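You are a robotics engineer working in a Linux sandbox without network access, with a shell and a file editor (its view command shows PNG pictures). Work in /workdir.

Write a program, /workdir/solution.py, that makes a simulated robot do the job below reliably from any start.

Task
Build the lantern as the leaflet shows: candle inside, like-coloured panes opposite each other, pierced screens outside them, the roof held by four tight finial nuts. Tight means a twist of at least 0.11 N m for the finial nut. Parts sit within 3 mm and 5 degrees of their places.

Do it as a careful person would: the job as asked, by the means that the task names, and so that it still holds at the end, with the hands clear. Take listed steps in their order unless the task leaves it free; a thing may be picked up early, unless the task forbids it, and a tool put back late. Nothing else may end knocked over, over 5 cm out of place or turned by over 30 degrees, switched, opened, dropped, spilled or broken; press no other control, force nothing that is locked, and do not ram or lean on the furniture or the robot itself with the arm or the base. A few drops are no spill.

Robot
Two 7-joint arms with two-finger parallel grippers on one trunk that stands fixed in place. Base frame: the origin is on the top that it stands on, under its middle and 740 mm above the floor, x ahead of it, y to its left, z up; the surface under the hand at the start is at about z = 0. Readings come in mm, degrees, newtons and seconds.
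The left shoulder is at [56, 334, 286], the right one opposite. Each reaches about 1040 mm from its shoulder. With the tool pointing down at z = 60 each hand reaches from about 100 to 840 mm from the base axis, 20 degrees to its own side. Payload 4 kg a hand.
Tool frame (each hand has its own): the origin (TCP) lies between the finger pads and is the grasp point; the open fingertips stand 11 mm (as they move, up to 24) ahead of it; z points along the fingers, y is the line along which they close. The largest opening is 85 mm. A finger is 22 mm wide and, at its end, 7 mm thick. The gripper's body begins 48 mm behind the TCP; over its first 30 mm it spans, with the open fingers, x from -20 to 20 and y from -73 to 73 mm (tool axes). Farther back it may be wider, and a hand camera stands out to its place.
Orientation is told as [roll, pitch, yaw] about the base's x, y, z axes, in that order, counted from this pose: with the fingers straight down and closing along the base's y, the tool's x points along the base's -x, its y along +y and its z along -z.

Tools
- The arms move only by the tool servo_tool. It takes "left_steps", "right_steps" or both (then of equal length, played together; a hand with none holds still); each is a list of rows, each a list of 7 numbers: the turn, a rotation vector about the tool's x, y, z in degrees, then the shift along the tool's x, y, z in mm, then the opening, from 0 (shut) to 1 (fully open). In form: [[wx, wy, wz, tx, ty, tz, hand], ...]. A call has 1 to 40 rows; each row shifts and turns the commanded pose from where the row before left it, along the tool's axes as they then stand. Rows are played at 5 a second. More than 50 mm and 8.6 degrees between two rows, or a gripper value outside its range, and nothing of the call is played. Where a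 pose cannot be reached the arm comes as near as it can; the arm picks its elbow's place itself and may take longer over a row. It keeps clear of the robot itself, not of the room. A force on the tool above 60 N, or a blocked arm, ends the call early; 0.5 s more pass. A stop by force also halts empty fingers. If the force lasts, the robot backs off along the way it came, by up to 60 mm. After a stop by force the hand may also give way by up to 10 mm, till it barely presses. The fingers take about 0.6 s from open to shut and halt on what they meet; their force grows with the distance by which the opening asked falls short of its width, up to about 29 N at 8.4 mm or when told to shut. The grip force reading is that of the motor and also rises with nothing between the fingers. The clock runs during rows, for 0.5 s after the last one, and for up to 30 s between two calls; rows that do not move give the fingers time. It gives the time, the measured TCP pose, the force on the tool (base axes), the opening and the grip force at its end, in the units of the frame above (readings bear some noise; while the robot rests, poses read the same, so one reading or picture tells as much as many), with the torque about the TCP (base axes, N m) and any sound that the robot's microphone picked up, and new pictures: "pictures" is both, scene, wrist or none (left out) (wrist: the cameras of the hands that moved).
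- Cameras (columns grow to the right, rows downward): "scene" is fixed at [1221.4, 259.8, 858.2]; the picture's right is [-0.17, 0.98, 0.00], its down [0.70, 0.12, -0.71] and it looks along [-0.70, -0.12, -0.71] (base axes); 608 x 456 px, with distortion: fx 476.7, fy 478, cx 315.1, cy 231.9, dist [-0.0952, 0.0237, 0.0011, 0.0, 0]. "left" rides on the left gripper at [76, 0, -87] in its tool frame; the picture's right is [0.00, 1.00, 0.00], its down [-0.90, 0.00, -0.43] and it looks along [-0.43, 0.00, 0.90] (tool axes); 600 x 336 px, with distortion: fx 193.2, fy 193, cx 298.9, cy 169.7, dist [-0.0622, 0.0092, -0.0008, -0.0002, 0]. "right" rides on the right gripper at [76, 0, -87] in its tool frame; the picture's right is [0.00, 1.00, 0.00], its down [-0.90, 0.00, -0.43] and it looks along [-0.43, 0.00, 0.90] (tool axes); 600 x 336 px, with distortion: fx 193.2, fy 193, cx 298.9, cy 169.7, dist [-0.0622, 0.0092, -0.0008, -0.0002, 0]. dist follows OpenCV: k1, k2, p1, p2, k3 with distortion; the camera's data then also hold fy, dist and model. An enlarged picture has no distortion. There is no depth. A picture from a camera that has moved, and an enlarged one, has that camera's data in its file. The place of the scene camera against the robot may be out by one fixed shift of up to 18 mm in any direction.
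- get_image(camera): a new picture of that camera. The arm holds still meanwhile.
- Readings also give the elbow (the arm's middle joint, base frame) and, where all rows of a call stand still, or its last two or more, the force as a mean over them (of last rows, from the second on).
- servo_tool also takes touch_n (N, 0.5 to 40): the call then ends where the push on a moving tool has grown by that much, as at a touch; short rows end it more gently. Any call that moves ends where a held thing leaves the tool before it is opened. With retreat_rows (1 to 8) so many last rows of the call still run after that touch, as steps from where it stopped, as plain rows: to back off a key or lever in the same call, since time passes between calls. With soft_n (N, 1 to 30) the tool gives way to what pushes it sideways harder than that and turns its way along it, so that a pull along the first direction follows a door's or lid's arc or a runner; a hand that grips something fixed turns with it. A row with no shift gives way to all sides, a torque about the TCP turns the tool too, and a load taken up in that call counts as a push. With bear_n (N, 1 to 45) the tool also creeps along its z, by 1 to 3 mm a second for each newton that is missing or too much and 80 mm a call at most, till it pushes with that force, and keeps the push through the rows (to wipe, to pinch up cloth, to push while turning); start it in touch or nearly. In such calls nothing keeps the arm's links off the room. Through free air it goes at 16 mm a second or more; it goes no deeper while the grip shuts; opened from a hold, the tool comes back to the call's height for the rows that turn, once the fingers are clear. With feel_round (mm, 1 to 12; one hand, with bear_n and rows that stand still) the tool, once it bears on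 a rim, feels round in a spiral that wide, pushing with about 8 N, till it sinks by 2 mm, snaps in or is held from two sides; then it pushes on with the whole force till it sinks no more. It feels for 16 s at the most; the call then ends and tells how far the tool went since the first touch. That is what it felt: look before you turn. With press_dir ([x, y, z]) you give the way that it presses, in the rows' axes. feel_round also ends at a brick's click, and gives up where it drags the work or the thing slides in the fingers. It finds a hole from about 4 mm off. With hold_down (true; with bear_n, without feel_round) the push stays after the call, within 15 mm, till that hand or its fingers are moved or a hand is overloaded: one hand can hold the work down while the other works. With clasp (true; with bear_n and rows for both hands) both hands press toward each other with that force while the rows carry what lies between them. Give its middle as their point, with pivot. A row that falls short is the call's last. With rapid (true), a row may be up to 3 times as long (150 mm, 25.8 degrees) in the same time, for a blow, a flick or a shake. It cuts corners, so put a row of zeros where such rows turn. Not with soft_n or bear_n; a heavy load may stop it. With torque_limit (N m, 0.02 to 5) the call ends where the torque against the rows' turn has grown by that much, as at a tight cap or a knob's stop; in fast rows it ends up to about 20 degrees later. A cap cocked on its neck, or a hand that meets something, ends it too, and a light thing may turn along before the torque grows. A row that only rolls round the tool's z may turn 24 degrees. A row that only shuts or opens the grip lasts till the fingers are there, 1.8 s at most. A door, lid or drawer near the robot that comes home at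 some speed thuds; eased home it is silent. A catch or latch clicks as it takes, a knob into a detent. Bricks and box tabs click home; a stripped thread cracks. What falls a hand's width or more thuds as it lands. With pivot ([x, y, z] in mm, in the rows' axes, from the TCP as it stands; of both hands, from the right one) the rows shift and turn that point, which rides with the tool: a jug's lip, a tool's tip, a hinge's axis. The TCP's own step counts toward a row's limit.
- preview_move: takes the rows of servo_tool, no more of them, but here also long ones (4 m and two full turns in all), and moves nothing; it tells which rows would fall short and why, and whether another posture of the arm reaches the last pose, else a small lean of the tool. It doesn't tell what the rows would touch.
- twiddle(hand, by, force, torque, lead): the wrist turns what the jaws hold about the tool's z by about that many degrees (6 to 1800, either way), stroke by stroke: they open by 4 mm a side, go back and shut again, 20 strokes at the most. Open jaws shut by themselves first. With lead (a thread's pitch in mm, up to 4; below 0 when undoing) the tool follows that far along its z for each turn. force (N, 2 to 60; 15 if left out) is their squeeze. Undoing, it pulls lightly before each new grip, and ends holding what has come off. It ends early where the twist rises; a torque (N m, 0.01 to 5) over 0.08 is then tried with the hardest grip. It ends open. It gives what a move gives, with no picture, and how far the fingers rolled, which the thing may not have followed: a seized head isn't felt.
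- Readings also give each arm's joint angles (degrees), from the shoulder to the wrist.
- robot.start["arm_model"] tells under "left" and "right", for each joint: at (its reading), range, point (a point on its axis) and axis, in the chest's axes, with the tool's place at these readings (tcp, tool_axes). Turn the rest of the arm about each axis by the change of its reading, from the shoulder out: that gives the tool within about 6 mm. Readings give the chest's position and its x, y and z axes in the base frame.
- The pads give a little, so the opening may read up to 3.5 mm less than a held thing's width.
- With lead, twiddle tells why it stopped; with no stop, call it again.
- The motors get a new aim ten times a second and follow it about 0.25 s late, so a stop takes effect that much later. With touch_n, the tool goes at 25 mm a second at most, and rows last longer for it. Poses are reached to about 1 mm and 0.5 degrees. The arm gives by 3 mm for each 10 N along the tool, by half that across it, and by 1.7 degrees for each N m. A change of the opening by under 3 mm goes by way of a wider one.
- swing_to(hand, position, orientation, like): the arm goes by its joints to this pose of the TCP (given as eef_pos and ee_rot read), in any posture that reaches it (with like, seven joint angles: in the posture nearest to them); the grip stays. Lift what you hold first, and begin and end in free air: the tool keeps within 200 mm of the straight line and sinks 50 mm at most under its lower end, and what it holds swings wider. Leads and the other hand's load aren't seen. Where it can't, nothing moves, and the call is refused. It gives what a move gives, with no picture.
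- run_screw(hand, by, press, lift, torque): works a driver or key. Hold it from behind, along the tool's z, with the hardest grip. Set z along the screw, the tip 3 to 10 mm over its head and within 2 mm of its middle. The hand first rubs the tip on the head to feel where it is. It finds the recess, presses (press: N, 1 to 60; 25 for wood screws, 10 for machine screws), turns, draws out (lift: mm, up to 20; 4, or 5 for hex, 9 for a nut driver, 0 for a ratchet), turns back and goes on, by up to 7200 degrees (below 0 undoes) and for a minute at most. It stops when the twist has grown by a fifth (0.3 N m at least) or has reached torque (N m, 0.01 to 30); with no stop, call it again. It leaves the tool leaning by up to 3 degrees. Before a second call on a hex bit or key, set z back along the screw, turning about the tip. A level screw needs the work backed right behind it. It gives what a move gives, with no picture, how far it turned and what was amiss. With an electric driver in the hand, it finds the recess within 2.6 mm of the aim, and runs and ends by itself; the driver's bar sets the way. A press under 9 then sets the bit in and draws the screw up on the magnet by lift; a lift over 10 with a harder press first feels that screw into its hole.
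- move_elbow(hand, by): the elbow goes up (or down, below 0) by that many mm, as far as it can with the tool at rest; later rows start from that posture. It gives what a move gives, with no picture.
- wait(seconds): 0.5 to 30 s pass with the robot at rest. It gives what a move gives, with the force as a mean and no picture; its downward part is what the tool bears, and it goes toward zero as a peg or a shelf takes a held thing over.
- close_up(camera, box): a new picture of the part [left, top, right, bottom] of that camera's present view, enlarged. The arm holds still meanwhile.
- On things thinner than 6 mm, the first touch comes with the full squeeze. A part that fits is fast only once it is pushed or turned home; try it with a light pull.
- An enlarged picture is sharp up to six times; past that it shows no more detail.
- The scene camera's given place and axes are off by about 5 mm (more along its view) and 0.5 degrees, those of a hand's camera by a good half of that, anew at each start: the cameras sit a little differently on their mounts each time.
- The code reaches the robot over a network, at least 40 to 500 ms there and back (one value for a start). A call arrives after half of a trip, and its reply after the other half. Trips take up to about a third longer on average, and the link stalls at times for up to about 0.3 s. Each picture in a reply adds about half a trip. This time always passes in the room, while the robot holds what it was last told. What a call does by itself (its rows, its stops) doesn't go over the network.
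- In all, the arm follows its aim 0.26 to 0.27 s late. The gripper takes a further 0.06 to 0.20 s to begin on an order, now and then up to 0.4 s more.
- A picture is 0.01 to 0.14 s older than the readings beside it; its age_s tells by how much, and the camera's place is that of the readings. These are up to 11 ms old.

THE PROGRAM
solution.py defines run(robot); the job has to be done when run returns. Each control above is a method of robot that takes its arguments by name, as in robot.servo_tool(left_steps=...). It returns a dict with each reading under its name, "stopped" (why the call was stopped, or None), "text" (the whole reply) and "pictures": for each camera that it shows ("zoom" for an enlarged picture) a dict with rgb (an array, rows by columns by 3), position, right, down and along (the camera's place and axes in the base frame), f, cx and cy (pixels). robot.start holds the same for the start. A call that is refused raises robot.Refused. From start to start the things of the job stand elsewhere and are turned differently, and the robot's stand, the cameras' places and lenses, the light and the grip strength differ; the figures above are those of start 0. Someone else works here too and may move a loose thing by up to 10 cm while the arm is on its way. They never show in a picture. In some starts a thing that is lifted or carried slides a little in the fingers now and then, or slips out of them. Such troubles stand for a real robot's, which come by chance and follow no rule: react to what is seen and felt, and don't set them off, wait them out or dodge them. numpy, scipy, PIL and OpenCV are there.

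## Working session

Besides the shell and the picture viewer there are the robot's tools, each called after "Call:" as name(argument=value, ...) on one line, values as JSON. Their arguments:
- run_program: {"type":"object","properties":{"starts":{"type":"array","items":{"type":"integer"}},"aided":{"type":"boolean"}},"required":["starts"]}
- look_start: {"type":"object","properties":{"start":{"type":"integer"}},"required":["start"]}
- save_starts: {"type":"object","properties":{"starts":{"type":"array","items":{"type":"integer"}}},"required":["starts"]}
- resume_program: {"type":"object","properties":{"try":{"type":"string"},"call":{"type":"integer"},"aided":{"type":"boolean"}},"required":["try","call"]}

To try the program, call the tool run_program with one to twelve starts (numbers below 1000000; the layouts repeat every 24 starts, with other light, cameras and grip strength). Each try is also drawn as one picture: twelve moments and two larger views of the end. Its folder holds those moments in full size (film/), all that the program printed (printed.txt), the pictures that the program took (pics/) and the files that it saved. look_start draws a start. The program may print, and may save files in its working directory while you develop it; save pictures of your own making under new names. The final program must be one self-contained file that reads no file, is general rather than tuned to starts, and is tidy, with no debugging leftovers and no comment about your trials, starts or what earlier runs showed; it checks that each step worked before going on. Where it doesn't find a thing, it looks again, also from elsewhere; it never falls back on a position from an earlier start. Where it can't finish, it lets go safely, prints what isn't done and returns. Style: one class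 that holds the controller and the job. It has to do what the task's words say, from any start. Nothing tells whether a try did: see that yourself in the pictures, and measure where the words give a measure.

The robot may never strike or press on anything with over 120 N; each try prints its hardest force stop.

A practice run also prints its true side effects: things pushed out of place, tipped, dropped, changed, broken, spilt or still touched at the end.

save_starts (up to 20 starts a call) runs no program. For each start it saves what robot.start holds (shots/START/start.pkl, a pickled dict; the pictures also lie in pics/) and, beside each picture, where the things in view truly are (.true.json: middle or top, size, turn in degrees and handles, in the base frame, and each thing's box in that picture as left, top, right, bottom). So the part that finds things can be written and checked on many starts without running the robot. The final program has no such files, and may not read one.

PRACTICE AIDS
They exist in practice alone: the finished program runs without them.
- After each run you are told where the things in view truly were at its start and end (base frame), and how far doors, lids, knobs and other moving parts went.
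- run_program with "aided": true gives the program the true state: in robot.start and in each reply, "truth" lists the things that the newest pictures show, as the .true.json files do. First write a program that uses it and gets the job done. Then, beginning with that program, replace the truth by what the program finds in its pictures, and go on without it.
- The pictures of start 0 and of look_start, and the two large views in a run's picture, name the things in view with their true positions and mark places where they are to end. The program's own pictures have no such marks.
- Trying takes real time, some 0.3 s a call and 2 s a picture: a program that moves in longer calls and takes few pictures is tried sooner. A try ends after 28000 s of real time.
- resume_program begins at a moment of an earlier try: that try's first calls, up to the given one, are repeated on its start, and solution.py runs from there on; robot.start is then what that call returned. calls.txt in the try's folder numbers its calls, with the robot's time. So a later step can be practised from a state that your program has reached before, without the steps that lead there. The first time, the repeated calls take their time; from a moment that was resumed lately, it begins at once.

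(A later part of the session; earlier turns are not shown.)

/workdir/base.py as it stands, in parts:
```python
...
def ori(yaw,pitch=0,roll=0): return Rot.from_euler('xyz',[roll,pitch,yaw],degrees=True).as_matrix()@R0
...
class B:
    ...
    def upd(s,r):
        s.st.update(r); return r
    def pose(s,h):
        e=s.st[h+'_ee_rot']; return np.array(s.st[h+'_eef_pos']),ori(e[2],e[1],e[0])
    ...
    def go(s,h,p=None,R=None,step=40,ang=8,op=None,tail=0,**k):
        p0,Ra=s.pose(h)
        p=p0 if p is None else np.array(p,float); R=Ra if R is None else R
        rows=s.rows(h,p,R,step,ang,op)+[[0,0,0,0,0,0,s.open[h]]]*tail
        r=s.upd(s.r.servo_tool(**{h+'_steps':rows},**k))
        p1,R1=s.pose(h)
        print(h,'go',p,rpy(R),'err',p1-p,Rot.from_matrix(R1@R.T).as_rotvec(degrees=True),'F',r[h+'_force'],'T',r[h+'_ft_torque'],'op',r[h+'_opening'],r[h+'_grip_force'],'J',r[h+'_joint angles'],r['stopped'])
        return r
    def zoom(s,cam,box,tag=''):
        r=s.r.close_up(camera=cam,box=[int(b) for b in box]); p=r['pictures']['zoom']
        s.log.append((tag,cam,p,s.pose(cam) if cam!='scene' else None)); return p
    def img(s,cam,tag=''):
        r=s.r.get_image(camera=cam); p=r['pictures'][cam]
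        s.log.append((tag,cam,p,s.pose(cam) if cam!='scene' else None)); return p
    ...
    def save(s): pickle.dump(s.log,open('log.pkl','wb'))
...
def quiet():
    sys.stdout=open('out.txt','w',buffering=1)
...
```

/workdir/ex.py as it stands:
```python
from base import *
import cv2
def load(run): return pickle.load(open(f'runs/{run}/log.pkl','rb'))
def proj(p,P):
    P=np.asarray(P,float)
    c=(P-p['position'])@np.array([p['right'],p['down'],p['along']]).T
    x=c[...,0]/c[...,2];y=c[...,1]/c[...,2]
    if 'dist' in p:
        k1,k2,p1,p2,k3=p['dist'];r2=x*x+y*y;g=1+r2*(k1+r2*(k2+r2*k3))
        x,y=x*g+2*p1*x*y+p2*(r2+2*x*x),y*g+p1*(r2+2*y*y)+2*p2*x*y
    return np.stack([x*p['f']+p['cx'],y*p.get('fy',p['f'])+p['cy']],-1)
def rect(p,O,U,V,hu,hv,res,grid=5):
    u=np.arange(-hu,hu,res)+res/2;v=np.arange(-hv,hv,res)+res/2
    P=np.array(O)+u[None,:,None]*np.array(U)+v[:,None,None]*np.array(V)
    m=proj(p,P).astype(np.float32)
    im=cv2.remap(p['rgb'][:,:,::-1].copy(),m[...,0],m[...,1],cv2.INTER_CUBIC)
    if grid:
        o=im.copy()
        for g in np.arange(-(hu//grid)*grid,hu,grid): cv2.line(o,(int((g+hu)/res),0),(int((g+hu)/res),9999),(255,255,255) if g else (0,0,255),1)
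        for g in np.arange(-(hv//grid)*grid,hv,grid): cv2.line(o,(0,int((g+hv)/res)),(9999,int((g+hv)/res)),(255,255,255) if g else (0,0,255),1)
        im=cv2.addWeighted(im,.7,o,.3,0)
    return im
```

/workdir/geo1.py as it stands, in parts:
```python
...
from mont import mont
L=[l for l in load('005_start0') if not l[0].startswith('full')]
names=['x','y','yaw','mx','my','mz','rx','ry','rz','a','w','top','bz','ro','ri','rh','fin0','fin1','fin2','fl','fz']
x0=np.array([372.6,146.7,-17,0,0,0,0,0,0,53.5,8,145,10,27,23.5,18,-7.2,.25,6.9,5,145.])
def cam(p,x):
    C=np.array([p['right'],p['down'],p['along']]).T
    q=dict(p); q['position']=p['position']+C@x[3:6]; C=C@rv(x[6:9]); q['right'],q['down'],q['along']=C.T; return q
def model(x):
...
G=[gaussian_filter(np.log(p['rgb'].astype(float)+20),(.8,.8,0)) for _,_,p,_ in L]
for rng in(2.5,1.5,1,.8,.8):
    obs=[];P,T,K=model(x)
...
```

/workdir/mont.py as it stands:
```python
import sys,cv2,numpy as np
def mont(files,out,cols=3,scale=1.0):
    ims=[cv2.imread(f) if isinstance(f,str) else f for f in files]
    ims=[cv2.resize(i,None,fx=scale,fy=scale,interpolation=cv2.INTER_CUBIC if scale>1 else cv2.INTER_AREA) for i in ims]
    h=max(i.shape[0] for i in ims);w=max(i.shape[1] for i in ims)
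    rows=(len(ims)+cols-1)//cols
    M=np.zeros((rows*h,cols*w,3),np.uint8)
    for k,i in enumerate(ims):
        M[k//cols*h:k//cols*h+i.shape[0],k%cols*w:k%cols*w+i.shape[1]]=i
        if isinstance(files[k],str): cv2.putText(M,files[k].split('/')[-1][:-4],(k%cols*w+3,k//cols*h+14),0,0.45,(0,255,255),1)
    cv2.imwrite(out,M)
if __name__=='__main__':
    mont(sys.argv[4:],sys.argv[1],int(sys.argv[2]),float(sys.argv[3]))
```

```bash
cd /workdir; cut -c1-100 runs/007_start0/out.txt; python3 - <<'E'
import re
s=open('geo1.py').read()
s=s.replace("L=[l for l in load('005_start0') if not l[0].startswith('full')]","L=[l for l in load('005_start0')+load('007_start0') if not l[0].startswith('full')]")
s=s.replace("x0=np.array([372.6,146.7,-17,0,0,0,0,0,0,53.5,8,145,10,27,23.5,18,-7.2,.25,6.9,5,145.])","x0=np.array([372.6,146.7,-17,0,0,0,0,0,0,54,8.2,142,10,29.5,25.5,18,-7.2,.25,6.9,5,142.])")
s=s.replace("for rng in(2.5,1.5,1,.8,.8)","for rng in(2,1.5,1,.8,.6,.6)")
s=s[:s.index('ims=[]')]+'''
ims=[];P,T,K=model(x)
for l in L[-15:]:
    im=l[2]['rgb'][:,:,::-1].copy()
    for u in proj(cam(l[2],x),P): cv2.circle(im,(int(u[0]*16),int(u[1]*16)),10,(0,255,0),-1,cv2.LINE_AA,4)
    ims.append(im)
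mont(ims[:12],'pics/m.png',3)
'''
open('geo1.py','w').write(s)
E
python3 geo1.py
```

```text
right go [ 300. -250.  350.] [  0.   0. -60.] err [-0.3 -0.7  0.2] [ 0.1  -0.17 -0.1 ] F [0.5, 0.3, 
left go [372. 200. 300.] [ 0.  0. 73.] err [-0.3 -1.1 -0.1] [ 0.1  -0.03  0.3 ] F [0.6, 0.6, 0.4] T 
left go [374.92 157.56 210.  ] [ 0.  0. 73.] err [-0.42  0.24 -0.3 ] [-0.03 -0.1  -0.3 ] F [0.5, 0.0
left go [374.92 157.56 210.  ] [ 0.  0. 73.] err [ 0.28  0.34 -0.3 ] [-0.13 -0.07 -0.3 ] F [-0.8, 0.
left go [374.92 157.56 210.  ] [ 0.  0. 73.] err [-0.62  0.24  0.5 ] [-0.03 -0.1   0.2 ] F [0.4, 0.0
left go [374.92 157.56 210.  ] [ 0.  0. 73.] err [0.28 0.44 0.6 ] [-0.12 -0.07  0.2 ] F [0.1, 0.3, 0
left go [331.62 118.52 260.  ] [ 0.  0. 73.] err [ 0.28 -0.02 -0.6 ] [ 0.37  0.2  -0.2 ] F [0.3, -0.
left go [331.62 118.52 260.  ] [ 0.  0. 73.] err [-0.12 -0.52  0.1 ] [-0.16  0.15  0.3 ] F [-0.2, -0
left go [331.62 118.52 260.  ] [ 0.  0. 73.] err [-0.02 -0.52  0.1 ] [-0.16  0.15 -0.3 ] F [-0.6, -0
left go [331.62 118.52 260.  ] [ 0.  0. 73.] err [ 0.28  0.98 -0.3 ] [ 0.19 -0.06  0.1 ] F [-0.1, 0.
left go [380.27 175.05 220.  ] [  0.   0. 118.] err [ 0.23 -0.65  0.8 ] [ 0.09  0.05 -0.  ] F [-0.3,
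left go [380.27 175.05 220.  ] [  0.   0. 118.] err [-0.17 -0.45  0.1 ] [ 0.09  0.05 -0.  ] F [-1.1,
left go [380.27 175.05 220.  ] [  0.   0. 118.] err [-0.17  0.55 -0.1 ] [-0.31 -0.05 -0.  ] F [0.4, 
left go [380.27 175.05 220.  ] [  0.   0. 118.] err [-0.17  0.45 -0.2 ] [ 0.09  0.05 -0.  ] F [-0.1,
left go [324.18 162.62 200.  ] [  0.   0. 163.] err [ 0.12 -0.82 -0.2 ] [ 0.04 -0.22  0.  ] F [-0.7,
left go [324.18 162.62 200.  ] [  0.   0. 163.] err [ 0.82  0.28 -0.1 ] [ 0.04 -0.22  0.  ] F [-0.4,
left go [324.18 162.62 200.  ] [  0.   0. 163.] err [ 0.12  0.28 -0.1 ] [-0.1   0.35  0.  ] F [0.1, 
left go [324.18 162.62 200.  ] [  0.   0. 163.] err [-0.48 -0.12  0.8 ] [ 0.04 -0.22  0.  ] F [-0.5,
left go [390.33 173.77 300.  ] [  0.   0. 163.] err [ 0.17  0.03 -0.6 ] [ 0.07 -0.12  0.  ] F [0.2, 
left go [390.33 173.77 300.  ] [  0.   0. 163.] err [-0.23 -0.37  0.1 ] [-0.1   0.35  0.  ] F [-0.3,
left go [390.33 173.77 300.  ] [  0.   0. 163.] err [-0.23 -0.37  0.1 ] [ 0.07 -0.12  0.  ] F [-0.4,
left go [390.33 173.77 300.  ] [  0.   0. 163.] err [0.87 1.03 0.  ] [ 0.07 -0.12  0.  ] F [-0.7, 0.
left go [438.94 127.53 210.  ] [  0. -25. 163.] err [-1.34 -0.43 -1.3 ] [-0.17  0.05  0.18] F [0.2, 
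left go [438.94 127.53 210.  ] [  0. -25. 163.] err [ 0.76 -0.33  0.8 ] [-0.17  0.05 -0.32] F [-0.4,
left go [438.94 127.53 210.  ] [  0. -25. 163.] err [-0.54  0.57 -0.3 ] [0.35 0.21 0.17] F [-0.2, -0
left go [438.94 127.53 210.  ] [  0. -25. 163.] err [ 0.66 -0.43 -0.1 ] [-0.03 -0.41 -0.34] F [-0.6,
left go [285.93 174.31 240.  ] [  0.  20. 163.] err [-0.43 -1.21  1.5 ] [-0.09  0.03  0.27] F [0.6, 
left go [354.46  90.62 220.  ] [-20.   0. 163.] err [ 0.04 -0.12 -0.7 ] [-0.01  0.32  0.1 ] F [0.2, 
left go [389.54 205.38 220.  ] [ 20.   0. 163.] err [0.66 0.72 1.  ] [ 0.07 -0.12 -0.1 ] F [-0.9, 0.
left go [515.45 104.14 170.  ] [  0. -45. 163.] err [-17.35  13.36   6.  ] [-4.05 -4.9   0.95] F [0.
left go [372. 148. 300.] [  0.   0. 163.] err [-1.2  0.9 -0.2] [-0.15 -0.16 -0.  ] F [0.0, 0.2, 0.6]
0.22597930182724071 {'x': 372.66, 'y': 146.71, 'yaw': -16.67, 'mx': -0.27, 'my': 0.53, 'mz': -3.07, 'rx': 0.08, 'ry': 0.17, 'rz': -0.06, 'a': 54.04, 'w': 8.1, 'top': 145.78, 'bz': 16.61, 'ro': 28.13, 'ri': 24.98, 'rh': 26.04, 'fin0': -7.01, 'fin1': 0.59, 'fin2': 7.19, 'fl': 5.0, 'fz': 145.23}
0.18613211753121195 {'x': 372.66, 'y': 146.7, 'yaw': -16.7, 'mx': -0.35, 'my': 0.64, 'mz': -3.58, 'rx': 0.09, 'ry': 0.18, 'rz': 0.0, 'a': 54.12, 'w': 8.16, 'top': 146.15, 'bz': 17.04, 'ro': 28.26, 'ri': 25.12, 'rh': 26.88, 'fin0': -7.02, 'fin1': 0.62, 'fin2': 7.23, 'fl': 5.0, 'fz': 145.4}
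0.16988958342868762 {'x': 372.66, 'y': 146.7, 'yaw': -16.71, 'mx': -0.37, 'my': 0.58, 'mz': -3.49, 'rx': 0.08, 'ry': 0.19, 'rz': 0.01, 'a': 54.1, 'w': 8.16, 'top': 146.13, 'bz': 17.03, 'ro': 28.27, 'ri': 25.11, 'rh': 26.9, 'fin0': -7.01, 'fin1': 0.63, 'fin2': 7.23, 'fl': 5.0, 'fz': 145.35}
0.15477234682558594 {'x': 372.65, 'y': 146.71, 'yaw': -16.7, 'mx': -0.37, 'my': 0.52, 'mz': -3.25, 'rx': 0.08, 'ry': 0.19, 'rz': 0.01, 'a': 54.06, 'w': 8.15, 'top': 146.02, 'bz': 16.99, 'ro': 28.25, 'ri': 25.09, 'rh': 26.89, 'fin0': -7.0, 'fin1': 0.63, 'fin2': 7.22, 'fl': 5.0, 'fz': 145.24}
0.14757236948999147 {'x': 372.65, 'y': 146.71, 'yaw': -16.7, 'mx': -0.37, 'my': 0.49, 'mz': -3.09, 'rx': 0.08, 'ry': 0.19, 'rz': -0.0, 'a': 54.03, 'w': 8.14, 'top': 145.97, 'bz': 16.94, 'ro': 28.23, 'ri': 25.07, 'rh': 26.91, 'fin0': -7.0, 'fin1': 0.62, 'fin2': 7.22, 'fl': 5.0, 'fz': 145.19}
0.15015869680793034 {'x': 372.64, 'y': 146.71, 'yaw': -16.7, 'mx': -0.38, 'my': 0.47, 'mz': -3.07, 'rx': 0.07, 'ry': 0.19, 'rz': 0.0, 'a': 54.02, 'w': 8.14, 'top': 145.96, 'bz': 16.95, 'ro': 28.23, 'ri': 25.07, 'rh': 26.92, 'fin0': -7.0, 'fin1': 0.62, 'fin2': 7.22, 'fl': 5.0, 'fz': 145.18}
```

View /workdir/pics/m.png

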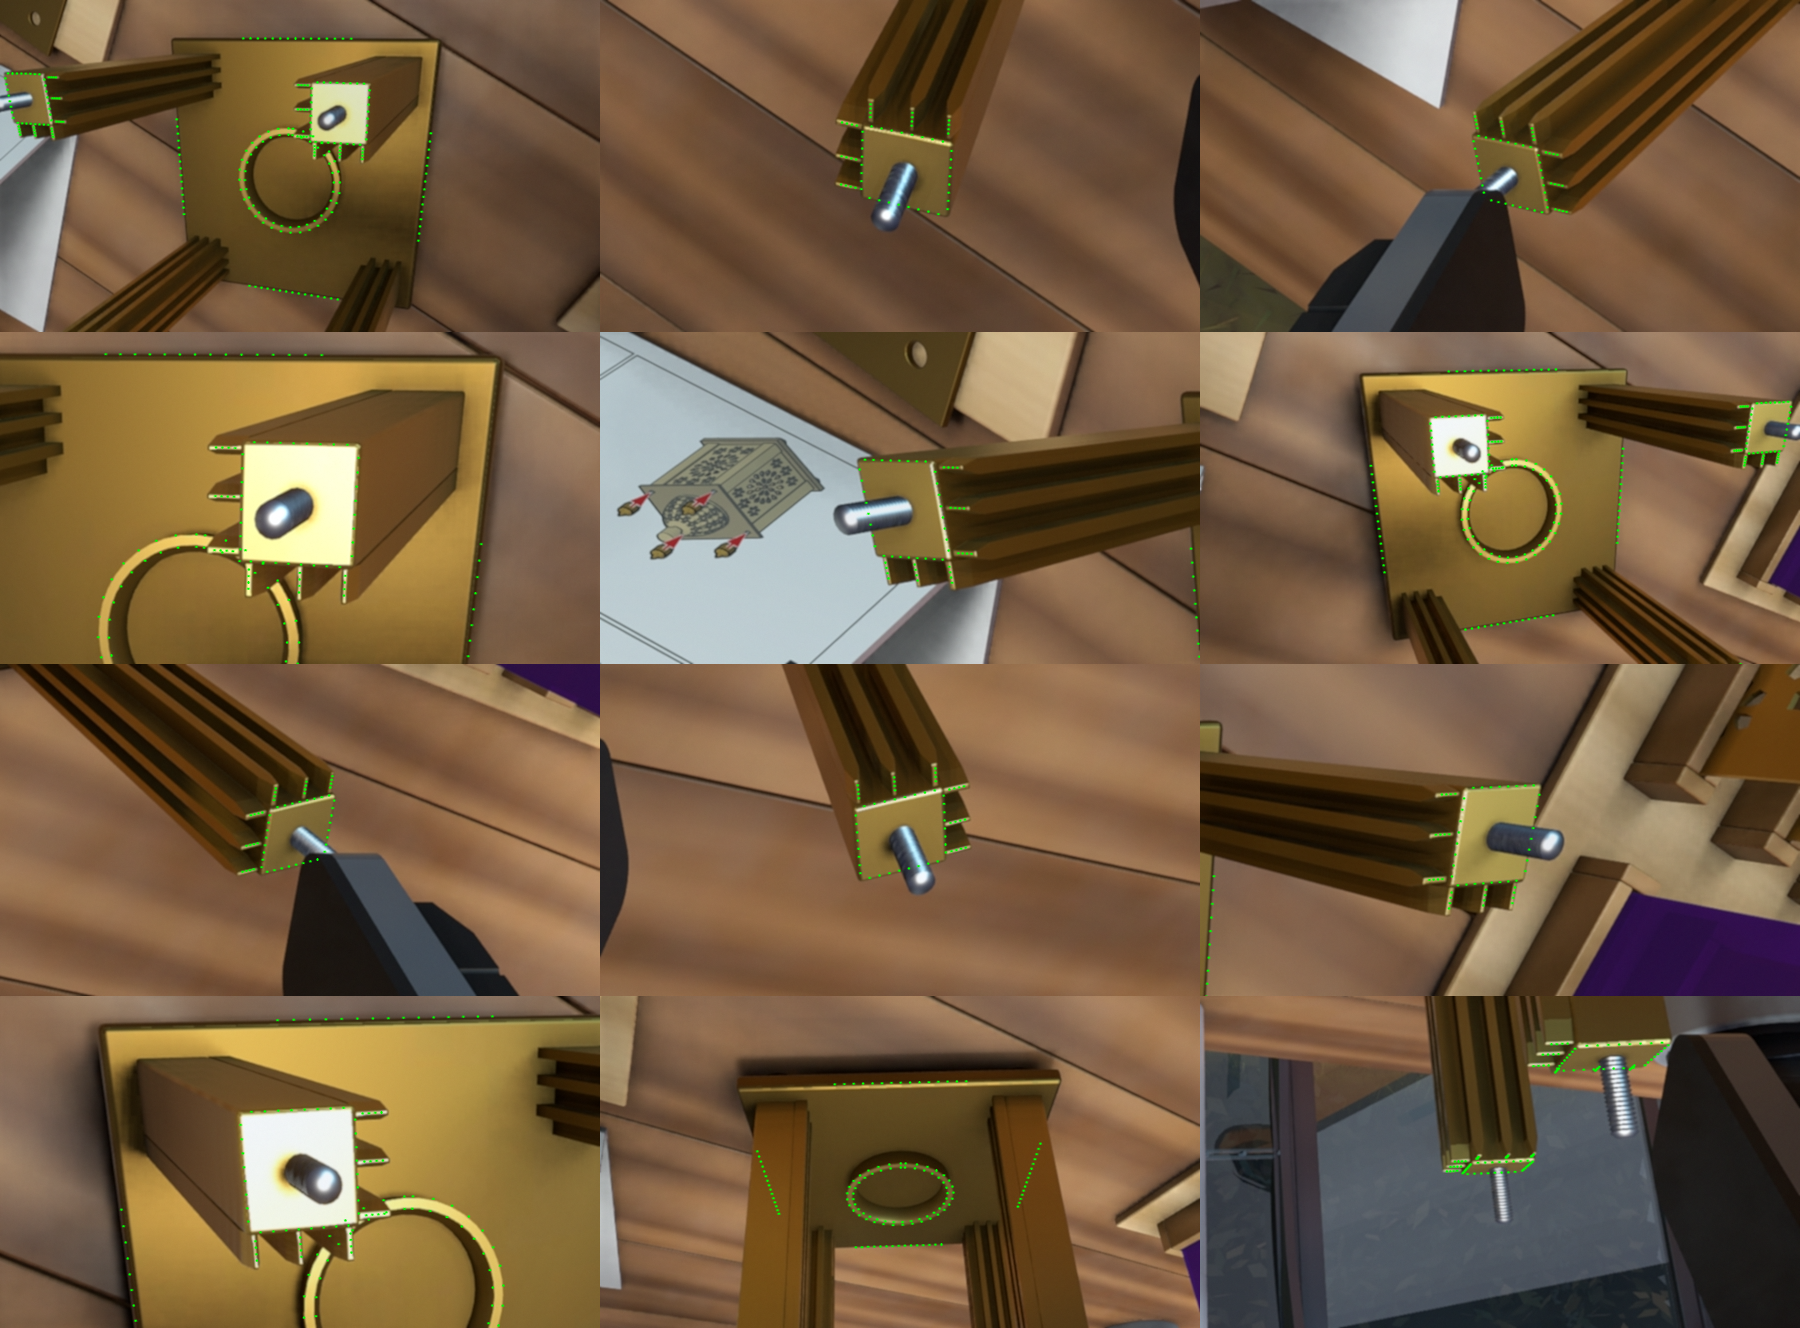

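```bash
cd /workdir; sed -n 3,18p runs/007_start0/out.txt | sed 's/.*err//; s/F \[.*J/J/'; cat > solution.py <<'E'
import sys; sys.path.insert(0,'/workdir')
from base import *
def run(robot):
    quiet()
    b=B(robot)
    h='right'
    b.go(h,[400,0,300],ori(-90),tail=3)
    def st(row,n,tail=2):
        print(row)
        for i in range(n):
            r=b.upd(robot.servo_tool(right_steps=[row+[1]]+[[0,0,0,0,0,0,1]]*tail))
            print(r['right_eef_pos'],r['right_ee_rot'],r['right_joint angles'])
    st([0,0,0,0,0,0],2)
    st([0,0,0,.3,0,0],10)
    st([0,0,0,-.3,0,0],10)
    st([0,0,0,0,.3,0],8)
    st([0,0,0,0,-.3,0],8)
    st([.1,0,0,0,0,0],8)
    st([-.1,0,0,0,0,0],8)
    st([0,0,.1,0,0,0],8)
    st([0,0,-.1,0,0,0],8)
    st([0,0,0,0,0,10],8,0)
    st([0,0,0,0,0,-10],8,0)
E
```

```text
 [-0.42  0.24 -0.3 ] [-0.03 -0.1  -0.3 ] J [-17.8, 25.7, -63.5, 109.2, 26.3, 61.3, 50.8] None
 [ 0.28  0.34 -0.3 ] [-0.13 -0.07 -0.3 ] J [-17.8, 25.8, -63.4, 109.1, 26.3, 61.3, 50.8] None
 [-0.62  0.24  0.5 ] [-0.03 -0.1   0.2 ] J [-17.8, 25.5, -63.4, 109.1, 26.1, 61.4, 50.5] None
 [0.28 0.44 0.6 ] [-0.12 -0.07  0.2 ] J [-17.8, 25.7, -63.3, 109.0, 26.1, 61.4, 50.5] None
 [ 0.28 -0.02 -0.6 ] [ 0.37  0.2  -0.2 ] J [-14.7, 20.4, -68.7, 105.2, 20.4, 68.8, 46.6] None
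 [-0.12 -0.52  0.1 ] [-0.16  0.15  0.3 ] J [-15.4, 20.0, -69.0, 105.4, 19.9, 68.3, 46.8] None
 [-0.02 -0.52  0.1 ] [-0.16  0.15 -0.3 ] J [-15.5, 20.1, -69.1, 105.4, 20.0, 68.4, 47.3] None
 [ 0.28  0.98 -0.3 ] [ 0.19 -0.06  0.1 ] J [-15.4, 19.9, -68.9, 105.5, 20.2, 68.4, 46.9] None
 [ 0.23 -0.65  0.8 ] [ 0.09  0.05 -0.  ] J [-14.6, 19.7, -52.1, 108.4, 17.9, 60.6, 17.0] None
 [-0.17 -0.45  0.1 ] [ 0.09  0.05 -0.  ] J [-14.5, 19.8, -52.1, 108.5, 18.0, 60.4, 17.0] None
 [-0.17  0.55 -0.1 ] [-0.31 -0.05 -0.  ] J [-15.4, 19.5, -52.3, 108.9, 17.5, 59.9, 17.7] None
 [-0.17  0.45 -0.2 ] [ 0.09  0.05 -0.  ] J [-14.7, 19.7, -52.1, 108.6, 17.9, 60.4, 17.1] None
 [ 0.12 -0.82 -0.2 ] [ 0.04 -0.22  0.  ] J [-3.8, 12.7, -42.4, 117.9, 10.9, 53.0, -27.4] None
 [ 0.82  0.28 -0.1 ] [ 0.04 -0.22  0.  ] J [-4.0, 12.7, -42.3, 117.9, 10.9, 53.0, -27.2] None
 [ 0.12  0.28 -0.1 ] [-0.1   0.35  0.  ] J [-4.1, 12.9, -42.4, 117.7, 10.5, 53.3, -26.8] None
 [-0.48 -0.12  0.8 ] [ 0.04 -0.22  0.  ] J [-3.9, 12.5, -42.4, 117.9, 10.7, 53.1, -27.2] None
```

Call:
run_program(starts=[0])

```text
start 0: the program ran to its end; ended at 108 s after 87 calls; force stops 0; side effects: none; picture: runs/008_start0/film.png
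truly, at the start (base frame, mm): lantern frame middle [372.0, 148.0, 80.0], turned -17.0 degrees; pierced screen middle [281.0, -242.0, 70.0], turned -42.0 degrees; pierced screen middle [316.0, -203.0, 70.0], turned -42.0 degrees; pierced screen middle [351.0, -164.0, 70.0], turned -42.0 degrees; pierced screen middle [386.0, -126.0, 70.0], turned -42.0 degrees; orange pane middle [185.0, -154.0, 70.0], turned -42.0 degrees; purple pane middle [220.0, -115.0, 70.0], turned -42.0 degrees; orange pane middle [255.0, -77.0, 70.0], turned -42.0 degrees; purple pane middle [290.0, -38.0, 70.0], turned -42.0 degrees; pillar candle middle [726.0, 308.0, 51.0], turned -8.0 degrees; lantern roof middle [572.0, 276.0, 48.0], turned -139.0 degrees; finial nut middle [558.0, 141.0, 15.0], turned 70.0 degrees; finial nut middle [603.0, 2.0, 15.0], turned -34.0 degrees; finial nut middle [755.0, 163.0, 23.0], turned 25.0 degrees; finial nut middle [785.0, 102.0, 15.0], turned 142.0 degrees; lantern sheet board middle [286.0, -139.0, 15.0], turned 48.0 degrees
truly, at the end (base frame, mm): lantern frame middle [372.0, 148.0, 80.0], turned -17.0 degrees; pierced screen middle [281.0, -242.0, 70.0], turned -42.0 degrees; pierced screen middle [316.0, -203.0, 70.0], turned -42.0 degrees; pierced screen middle [351.0, -164.0, 70.0], turned -42.0 degrees; pierced screen middle [386.0, -126.0, 70.0], turned -42.0 degrees; orange pane middle [185.0, -154.0, 70.0], turned -42.0 degrees; purple pane middle [220.0, -115.0, 70.0], turned -42.0 degrees; orange pane middle [255.0, -77.0, 70.0], turned -42.0 degrees; purple pane middle [290.0, -38.0, 70.0], turned -42.0 degrees; pillar candle middle [726.0, 308.0, 51.0], turned -8.0 degrees; lantern roof middle [572.0, 276.0, 48.0], turned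 -139.0 degrees; finial nut middle [558.0, 141.0, 15.0], turned 70.0 degrees; finial nut middle [603.0, 2.0, 15.0], turned -34.0 degrees; finial nut middle [755.0, 163.0, 23.0], turned 25.0 degrees; finial nut middle [785.0, 102.0, 15.0], turned 142.0 degrees; lantern sheet board middle [286.0, -139.0, 15.0], turned 48.0 degrees
```

```bash
cd /workdir; cat runs/008_start0/out.txt
```

```text
right go [400.   0. 300.] [  0.   0. -90.] err [-0.6 -0.6  0. ] [-0.2  0.2 -0.1] F [0.3, 0.0, -0.8] T [-0.05, -0.03, -0.04] op 85.4 0.1 J [38.4, 23.7, -8.7, 78.0, 3.6, 78.8, 42.8] None
[0, 0, 0, 0, 0, 0]
[399.4, -0.7, 300.0] [-0.2, -0.2, -90.1] [38.4, 23.7, -8.7, 78.0, 3.6, 78.8, 42.8]
[399.4, -0.7, 300.0] [-0.2, -0.2, -90.1] [38.4, 23.7, -8.7, 78.0, 3.6, 78.8, 42.8]
[0, 0, 0, 0.3, 0, 0]
[399.4, -0.7, 300.0] [-0.2, -0.2, -90.1] [38.4, 23.7, -8.7, 78.0, 3.6, 78.8, 42.8]
[399.2, 0.4, 299.9] [-0.2, -0.2, -90.1] [38.5, 23.8, -8.8, 77.9, 3.6, 78.9, 42.7]
[399.2, 0.4, 300.0] [-0.2, -0.2, -90.1] [38.5, 23.8, -8.8, 77.9, 3.6, 78.9, 42.7]
[400.1, 1.5, 299.9] [-0.2, -0.2, -90.1] [38.5, 24.0, -8.8, 77.6, 3.6, 79.0, 42.7]
[400.0, 1.5, 300.0] [-0.2, -0.2, -90.1] [38.5, 24.0, -8.8, 77.6, 3.6, 79.0, 42.7]
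[400.0, 1.5, 300.0] [-0.2, -0.2, -90.1] [38.5, 24.0, -8.8, 77.6, 3.6, 79.0, 42.7]
[399.6, 2.7, 299.8] [-0.2, -0.2, -90.1] [38.6, 24.1, -8.8, 77.5, 3.7, 79.0, 42.6]
[399.6, 2.7, 299.9] [-0.2, -0.2, -90.1] [38.6, 24.1, -8.8, 77.5, 3.7, 79.0, 42.6]
[399.6, 2.7, 299.9] [-0.2, -0.2, -90.1] [38.6, 24.1, -8.8, 77.5, 3.7, 79.0, 42.6]
[399.5, 3.6, 299.9] [-0.2, -0.2, -90.1] [38.7, 24.1, -8.8, 77.3, 3.7, 79.1, 42.4]
[0, 0, 0, -0.3, 0, 0]
[399.5, 3.6, 300.0] [-0.2, -0.2, -90.1] [38.7, 24.1, -8.8, 77.3, 3.7, 79.1, 42.4]
[399.8, 2.6, 300.0] [-0.2, -0.2, -90.1] [38.6, 24.1, -8.8, 77.5, 3.7, 79.0, 42.6]
[399.8, 2.6, 299.9] [-0.2, -0.2, -90.1] [38.6, 24.1, -8.8, 77.5, 3.7, 79.0, 42.6]
[399.8, 2.6, 299.9] [-0.2, -0.2, -90.1] [38.6, 24.1, -8.8, 77.5, 3.7, 79.0, 42.6]
[399.8, 1.5, 299.8] [-0.2, -0.2, -90.1] [38.5, 24.0, -8.8, 77.6, 3.6, 79.0, 42.7]
[399.8, 1.5, 299.7] [-0.2, -0.2, -90.1] [38.5, 24.0, -8.8, 77.6, 3.6, 79.0, 42.7]
[399.9, 1.5, 299.7] [-0.2, -0.2, -90.1] [38.5, 24.0, -8.8, 77.6, 3.6, 79.0, 42.7]
[399.9, 1.5, 299.7] [-0.2, -0.2, -90.1] [38.5, 24.0, -8.8, 77.6, 3.6, 79.0, 42.7]
[400.0, 0.5, 300.1] [-0.2, -0.2, -90.1] [38.4, 23.9, -8.8, 77.7, 3.6, 78.9, 42.8]
[400.0, 0.5, 300.0] [-0.2, -0.2, -90.1] [38.4, 23.9, -8.8, 77.7, 3.6, 78.9, 42.8]
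[0, 0, 0, 0, 0.3, 0]
[400.0, 0.5, 300.0] [-0.2, -0.2, -90.1] [38.4, 23.9, -8.8, 77.7, 3.6, 78.9, 42.8]
[400.0, 0.5, 300.0] [-0.2, -0.2, -90.1] [38.4, 23.9, -8.8, 77.7, 3.6, 78.9, 42.8]
[400.4, -0.6, 299.9] [-0.2, -0.2, -90.1] [38.3, 23.8, -8.8, 77.8, 3.6, 78.9, 42.9]
[401.3, -0.2, 299.9] [-0.2, -0.2, -90.1] [38.3, 24.0, -8.7, 77.6, 3.6, 79.0, 42.9]
[401.3, -0.2, 300.0] [-0.2, -0.2, -90.1] [38.3, 23.9, -8.7, 77.6, 3.6, 79.0, 42.9]
[401.3, -0.2, 299.9] [-0.2, -0.2, -90.1] [38.3, 23.9, -8.7, 77.6, 3.6, 79.0, 42.9]
[401.3, -0.2, 299.9] [-0.2, -0.2, -90.1] [38.3, 23.9, -8.7, 77.6, 3.6, 79.0, 42.9]
[402.3, 0.2, 299.9] [-0.2, -0.2, -90.1] [38.2, 24.1, -8.7, 77.5, 3.6, 79.0, 43.0]
[0, 0, 0, 0, -0.3, 0]
[401.0, -0.1, 300.0] [-0.2, -0.2, -90.1] [38.3, 23.9, -8.8, 77.6, 3.6, 79.0, 42.9]
[401.1, -0.1, 300.0] [-0.2, -0.2, -90.1] [38.3, 24.0, -8.8, 77.6, 3.6, 79.0, 42.9]
[401.1, -0.1, 300.0] [-0.2, -0.2, -90.1] [38.3, 24.0, -8.8, 77.6, 3.6, 79.0, 42.9]
[401.1, -0.1, 300.0] [-0.2, -0.2, -90.1] [38.3, 24.0, -8.8, 77.6, 3.6, 79.0, 42.9]
[401.1, -0.1, 300.0] [-0.2, -0.2, -90.1] [38.3, 24.0, -8.8, 77.6, 3.6, 79.0, 42.9]
[400.2, -0.3, 299.9] [-0.2, -0.2, -90.1] [38.3, 23.8, -8.8, 77.8, 3.6, 78.9, 42.8]
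[400.2, -0.3, 299.9] [-0.2, -0.2, -90.1] [38.3, 23.8, -8.8, 77.8, 3.6, 78.9, 42.8]
[400.2, -0.3, 299.9] [-0.2, -0.2, -90.1] [38.3, 23.8, -8.8, 77.8, 3.6, 78.9, 42.9]
[0.1, 0, 0, 0, 0, 0]
[400.2, -0.3, 299.9] [-0.2, -0.2, -90.1] [38.3, 23.8, -8.8, 77.8, 3.6, 78.9, 42.9]
[400.2, -0.3, 299.9] [-0.2, -0.2, -90.1] [38.3, 23.8, -8.8, 77.8, 3.6, 78.9, 42.8]
[400.2, -0.3, 299.9] [-0.2, -0.2, -90.1] [38.3, 23.8, -8.8, 77.8, 3.6, 78.9, 42.8]
[400.2, -0.3, 299.9] [-0.2, -0.2, -90.1] [38.3, 23.8, -8.8, 77.8, 3.6, 78.9, 42.8]
[399.2, -0.6, 299.9] [-0.2, -0.2, -90.1] [38.4, 23.7, -8.8, 78.0, 3.6, 78.8, 42.8]
[399.9, 0.2, 300.0] [-0.5, 0.0, -90.0] [38.1, 23.9, -8.9, 77.7, 3.3, 79.0, 43.2]
[399.9, 0.2, 300.0] [-0.5, 0.0, -90.0] [38.1, 23.9, -8.9, 77.8, 3.3, 79.0, 43.2]
[400.0, 0.2, 300.0] [-1.0, -0.1, -90.0] [37.9, 24.2, -8.9, 77.3, 3.0, 79.5, 43.4]
[-0.1, 0, 0, 0, 0, 0]
[400.0, 0.2, 300.0] [-1.0, -0.1, -90.0] [37.9, 24.2, -8.9, 77.3, 3.0, 79.5, 43.4]
[399.9, 0.2, 300.0] [-0.5, 0.0, -90.0] [38.0, 23.9, -8.9, 77.8, 3.3, 78.9, 43.2]
[399.9, 0.2, 300.0] [-0.5, 0.0, -90.0] [38.0, 23.9, -8.9, 77.8, 3.3, 79.0, 43.2]
[399.9, 0.2, 300.0] [-0.5, 0.0, -90.0] [38.0, 23.9, -8.9, 77.8, 3.3, 79.0, 43.2]
[399.9, 0.2, 300.0] [-0.5, 0.0, -90.0] [38.0, 23.9, -8.9, 77.8, 3.3, 78.9, 43.2]
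[399.9, 0.2, 300.0] [-0.5, 0.0, -90.0] [38.0, 23.9, -8.9, 77.8, 3.3, 78.9, 43.2]
[399.7, 0.2, 300.0] [0.0, 0.1, -90.0] [38.2, 23.5, -8.9, 78.3, 3.5, 78.4, 42.9]
[399.8, 0.2, 300.0] [0.0, 0.1, -90.0] [38.2, 23.6, -8.9, 78.2, 3.5, 78.4, 42.9]
[0, 0, 0.1, 0, 0, 0]
[399.8, 0.2, 300.0] [0.0, 0.1, -90.0] [38.2, 23.6, -8.9, 78.2, 3.5, 78.4, 42.9]
[399.8, 0.2, 300.0] [0.0, 0.1, -90.0] [38.2, 23.6, -8.9, 78.2, 3.5, 78.4, 42.9]
[399.8, 0.2, 300.0] [0.0, 0.1, -90.0] [38.2, 23.6, -8.9, 78.2, 3.5, 78.4, 42.9]
[399.7, 0.2, 299.9] [0.0, 0.1, -90.5] [38.3, 23.5, -8.8, 78.3, 3.5, 78.4, 42.5]
[399.8, 0.2, 299.9] [0.0, 0.1, -90.5] [38.3, 23.5, -8.8, 78.3, 3.5, 78.4, 42.5]
[399.7, 0.2, 299.9] [0.0, 0.1, -90.5] [38.3, 23.5, -8.8, 78.3, 3.5, 78.4, 42.5]
[399.7, 0.2, 299.9] [0.0, 0.1, -90.5] [38.3, 23.5, -8.8, 78.3, 3.5, 78.4, 42.5]
[399.7, 0.2, 299.9] [0.0, 0.1, -90.5] [38.3, 23.5, -8.8, 78.3, 3.5, 78.4, 42.5]
[0, 0, -0.1, 0, 0, 0]
[399.7, 0.2, 299.9] [0.0, 0.1, -90.5] [38.3, 23.5, -8.8, 78.3, 3.5, 78.4, 42.5]
[399.7, 0.2, 299.9] [0.0, 0.1, -90.5] [38.3, 23.5, -8.8, 78.3, 3.5, 78.4, 42.5]
[399.7, 0.2, 299.9] [0.0, 0.1, -90.5] [38.3, 23.5, -8.8, 78.3, 3.5, 78.4, 42.5]
[399.7, 0.2, 299.9] [0.0, 0.1, -90.5] [38.3, 23.5, -8.8, 78.3, 3.5, 78.4, 42.5]
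[399.7, 0.2, 299.9] [0.0, 0.1, -90.5] [38.3, 23.5, -8.8, 78.3, 3.5, 78.4, 42.5]
[399.7, 0.2, 299.9] [0.0, 0.1, -90.5] [38.3, 23.5, -8.8, 78.3, 3.5, 78.4, 42.5]
[399.7, 0.2, 299.9] [0.0, 0.1, -90.0] [38.2, 23.6, -8.9, 78.3, 3.5, 78.4, 42.9]
[399.7, 0.2, 299.9] [0.0, 0.1, -90.0] [38.2, 23.6, -8.9, 78.3, 3.5, 78.4, 42.9]
[0, 0, 0, 0, 0, 10]
[399.7, 0.0, 289.4] [0.0, 0.1, -90.0] [38.2, 23.9, -8.9, 79.7, 3.6, 76.6, 42.8]
[399.7, 0.3, 279.5] [0.0, 0.1, -90.0] [38.1, 24.3, -9.0, 81.0, 3.7, 75.0, 42.7]
[399.4, 0.0, 269.3] [0.0, 0.1, -90.0] [38.1, 24.6, -9.0, 82.4, 3.8, 73.2, 42.6]
[399.6, -0.2, 259.2] [0.0, 0.1, -90.0] [38.1, 25.1, -9.0, 83.6, 3.9, 71.6, 42.5]
[399.5, 0.1, 249.7] [0.0, 0.1, -90.0] [38.0, 25.5, -9.1, 84.8, 4.1, 69.9, 42.4]
[399.6, 0.2, 239.1] [0.0, 0.1, -90.0] [38.0, 26.0, -9.1, 86.0, 4.2, 68.2, 42.3]
[399.7, 0.3, 228.8] [0.0, 0.1, -90.0] [38.0, 26.6, -9.1, 87.1, 4.3, 66.6, 42.2]
[399.6, -0.2, 219.1] [0.0, 0.1, -90.0] [38.0, 27.1, -9.1, 88.3, 4.5, 65.0, 42.0]
[0, 0, 0, 0, 0, -10]
[399.1, -0.5, 229.5] [0.0, 0.1, -90.0] [37.9, 26.4, -9.2, 87.3, 4.4, 66.5, 42.1]
[399.2, 0.2, 240.0] [0.0, 0.1, -90.0] [37.9, 25.9, -9.3, 86.0, 4.3, 68.3, 42.2]
[398.9, 0.4, 249.9] [0.0, 0.2, -90.0] [37.9, 25.4, -9.4, 84.9, 4.2, 69.9, 42.2]
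[399.8, 0.3, 260.4] [0.0, 0.2, -90.0] [37.8, 25.0, -9.5, 83.5, 4.1, 71.6, 42.4]
[399.7, -0.3, 270.3] [0.0, 0.2, -90.0] [37.7, 24.5, -9.5, 82.3, 4.0, 73.3, 42.4]
[399.4, 1.1, 280.8] [0.0, 0.2, -90.0] [37.8, 24.2, -9.6, 80.9, 4.0, 75.1, 42.4]
[399.1, 0.8, 289.7] [0.0, 0.2, -90.0] [37.7, 23.9, -9.7, 79.7, 3.9, 76.6, 42.5]
[399.0, 0.5, 300.5] [0.0, 0.1, -90.0] [37.7, 23.6, -9.8, 78.2, 3.9, 78.4, 42.6]
```

```bash
cd /workdir; cat > solution.py <<'E'
import sys; sys.path.insert(0,'/workdir')
from base import *
from ex import proj
def run(robot):
    quiet()
    b=B(robot)
    h='right'
    sc=robot.start['pictures']['scene']
    b.go('left',[330,330,420],ori(60))
    P=np.array([560,0,200.])
    for yaw,op in ((-72,1),(-162,1),(-162,.52),(-162,.26),(-162,0),(-252,0),(-342+30,.26)):
        b.go(h,P,ori(yaw),op=op,tail=5)
        u=proj(sc,P+[0,0,80])
        b.zoom('scene',[u[0]-90,u[1]-68,u[0]+90,u[1]+68],(yaw,op,b.pose(h)))
        b.img(h,('fingers',op,b.st['right_opening']))
        if yaw==-252: b.go(h,P,ori(-280))
    b.save()
E
```

```text
(no output)
```

Call:
run_program(starts=[16])

```text
start 16: the program ran to its end; ended at 34 s after 23 calls; force stops 0; side effects: none; picture: runs/009_start16/film.png
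truly, at the start (base frame, mm): lantern frame middle [365.0, 124.0, 80.0], turned 169.0 degrees; pierced screen middle [278.0, -244.0, 70.0], turned -40.0 degrees; pierced screen middle [312.0, -204.0, 70.0], turned -40.0 degrees; pierced screen middle [346.0, -165.0, 70.0], turned -40.0 degrees; pierced screen middle [379.0, -125.0, 70.0], turned -40.0 degrees; orange pane middle [180.0, -159.0, 70.0], turned -40.0 degrees; purple pane middle [214.0, -119.0, 70.0], turned -40.0 degrees; orange pane middle [247.0, -80.0, 70.0], turned -40.0 degrees; purple pane middle [281.0, -40.0, 70.0], turned -40.0 degrees; pillar candle middle [683.0, 328.0, 51.0], turned 152.0 degrees; lantern roof middle [573.0, 233.0, 48.0], turned -135.0 degrees; finial nut middle [553.0, 25.0, 15.0], turned -71.0 degrees; finial nut middle [597.0, -12.0, 15.0], turned 180.0 degrees; finial nut middle [688.0, 190.0, 23.0], turned -159.0 degrees; finial nut middle [750.0, 257.0, 23.0], turned 138.0 degrees; lantern leaflet middle [504.0, 502.0, 133.0], turned 46.0 degrees
truly, at the end (base frame, mm): lantern frame middle [365.0, 124.0, 80.0], turned 169.0 degrees; pierced screen middle [278.0, -244.0, 70.0], turned -40.0 degrees; pierced screen middle [312.0, -204.0, 70.0], turned -40.0 degrees; pierced screen middle [346.0, -165.0, 70.0], turned -40.0 degrees; pierced screen middle [379.0, -125.0, 70.0], turned -40.0 degrees; orange pane middle [180.0, -159.0, 70.0], turned -40.0 degrees; purple pane middle [214.0, -119.0, 70.0], turned -40.0 degrees; orange pane middle [247.0, -80.0, 70.0], turned -40.0 degrees; purple pane middle [281.0, -40.0, 70.0], turned -40.0 degrees; pillar candle middle [683.0, 328.0, 51.0], turned 152.0 degrees; lantern roof middle [573.0, 233.0, 48.0], turned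 -135.0 degrees; finial nut middle [553.0, 25.0, 15.0], turned -71.0 degrees; finial nut middle [597.0, -12.0, 15.0], turned 180.0 degrees; finial nut middle [688.0, 190.0, 23.0], turned -159.0 degrees; finial nut middle [750.0, 257.0, 23.0], turned 138.0 degrees; lantern roof board middle [640.0, 223.0, 4.0], turned 45.0 degrees
```

```bash
cd /workdir; cut -c1-200 runs/009_start16/out.txt | sed 's/F \[.*op/op/'; python3 -c "
from ex import *
from mont import mont
L=load('009_start16');ims=[]
for tag,cam,p,_ in L:
    if cam=='scene':
        yaw,op,(P,R)=tag
        U=R[:,0] if yaw in(-72,-252) else R[:,1]
        if U[1]<0:U=-U
        ims.append(rect(p,P+[0,0,100],U,[0,0,-1],130,140,.5,20))
mont(ims[:6],'pics/m.png',3)
"
python3 - <<'E'
import json,numpy as np
for s in range(24):
    T={}
    for c in('scene','left','right'):
        for t in json.load(open(f'/workdir/shots/{s}/pics/000_{c}.true.json'))['things']:
            T[t['name']]=t
    print(s,[(k[8:],T[k]['centre'][:2],T[k]['yaw']) for k in T if 'leaflet' in k or 'board' in k],set(T)-{'lantern frame','pierced screen','orange pane','purple pane','pillar candle','lantern roof','finial nut','lantern sheet board','lantern leaflet','lantern roof board'})
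E
```

```text
left go [330. 330. 420.] [ 0.  0. 60.] err [ 0.4 -1.1  0. ] [-0.01 -0.22 -0.  ] op 85.2 0.0 J [-76.5, -12.4, -58.0, 90.1, -10.6, 96.2, 138.0] None
right go [560.   0. 200.] [  0.   0. -72.] err [-0.1 -1.2  0.7] [-0.29 -0.09  0.  ] op 85.0 0.0 J [30.6, 44.6, -6.1, 59.7, 4.7, 76.0, 71.9] None
right go [560.   0. 200.] [   0.    0. -162.] err [ 0.   1.3 -1.2] [ 0.32 -0.    0.1 ] op 85.0 0.1 J [40.0, 44.6, 14.7, 60.3, -10.8, 76.1, -8.7] None
right go [560.   0. 200.] [   0.    0. -162.] err [ 0.9 -0.1  0.3] [ 0.   0.  -0.2] op 44.2 0.1 J [39.9, 44.6, 14.8, 60.0, -10.7, 76.5, -9.0] None
right go [560.   0. 200.] [   0.    0. -162.] err [-0.5 -0.1 -0.1] [0.  0.  0.3] op 22.2 0.0 J [40.0, 44.5, 14.7, 60.4, -10.5, 76.4, -8.6] None
right go [560.   0. 200.] [   0.    0. -162.] err [-0.4  0.2  0.2] [ 0.   0.  -0.2] op 0.2 22.6 J [40.0, 44.5, 14.8, 60.3, -10.6, 76.4, -9.1] None
right go [560.   0. 200.] [  0.   0. 108.] err [ 0.4  0.5 -0.2] [ 0.03 -0.1   0.3 ] op 0.2 22.2 J [48.9, 46.9, 35.4, 60.8, -25.5, 79.1, -89.7] None
right go [560.   0. 200.] [ 0.  0. 80.] err [-0.3 -0.2 -0.1] [ 0.1  -0.02 -0.2 ] op 0.2 22.3 J [51.2, 47.9, 41.0, 61.2, -29.7, 80.3, -115.7] None
right go [560.   0. 200.] [ 0.  0. 48.] err [0.4 0.3 0. ] [ 0.  0. -0.] op 22.1 0.1 J [53.3, 49.5, 47.1, 60.8, -34.2, 82.3, -145.1] None
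0 [('sheet board', [286.0, -139.0], 48.0)] set()
1 [('sheet board', [279.0, -138.0], 45.0)] set()
2 [('leaflet', [469.0, 519.0], 37.0)] set()
3 [('sheet board', [276.0, -129.0], 45.0)] set()
4 [('sheet board', [229.0, -104.0], 49.0)] set()
5 [('roof board', [569.0, 294.0], 45.0)] set()
6 [('sheet board', [274.0, -137.0], 40.0)] set()
7 [('leaflet', [463.0, 523.0], 44.0)] set()
8 [('leaflet', [436.0, 523.0], 51.0)] set()
9 [('sheet board', [275.0, -142.0], 38.0)] set()
10 [('sheet board', [266.0, -143.0], 49.0)] set()
11 [('roof board', [640.0, 223.0], 45.0)] set()
12 [('leaflet', [441.0, 531.0], 31.0)] set()
13 [('leaflet', [470.0, 523.0], 62.0)] set()
14 [('sheet board', [277.0, -128.0], 37.0)] set()
15 [('leaflet', [482.0, 511.0], 48.0)] set()
16 [('leaflet', [504.0, 502.0], 46.0)] set()
17 [('sheet board', [268.0, -138.0], 47.0)] set()
18 [('sheet board', [275.0, -132.0], 46.0)] set()
19 [('roof board', [621.0, 239.0], 45.0)] set()
20 [('sheet board', [265.0, -134.0], 46.0)] set()
21 [('sheet board', [285.0, -145.0], 41.0)] set()
22 [('sheet board', [279.0, -138.0], 45.0)] set()
23 [('sheet board', [281.0, -138.0], 50.0)] set()
```

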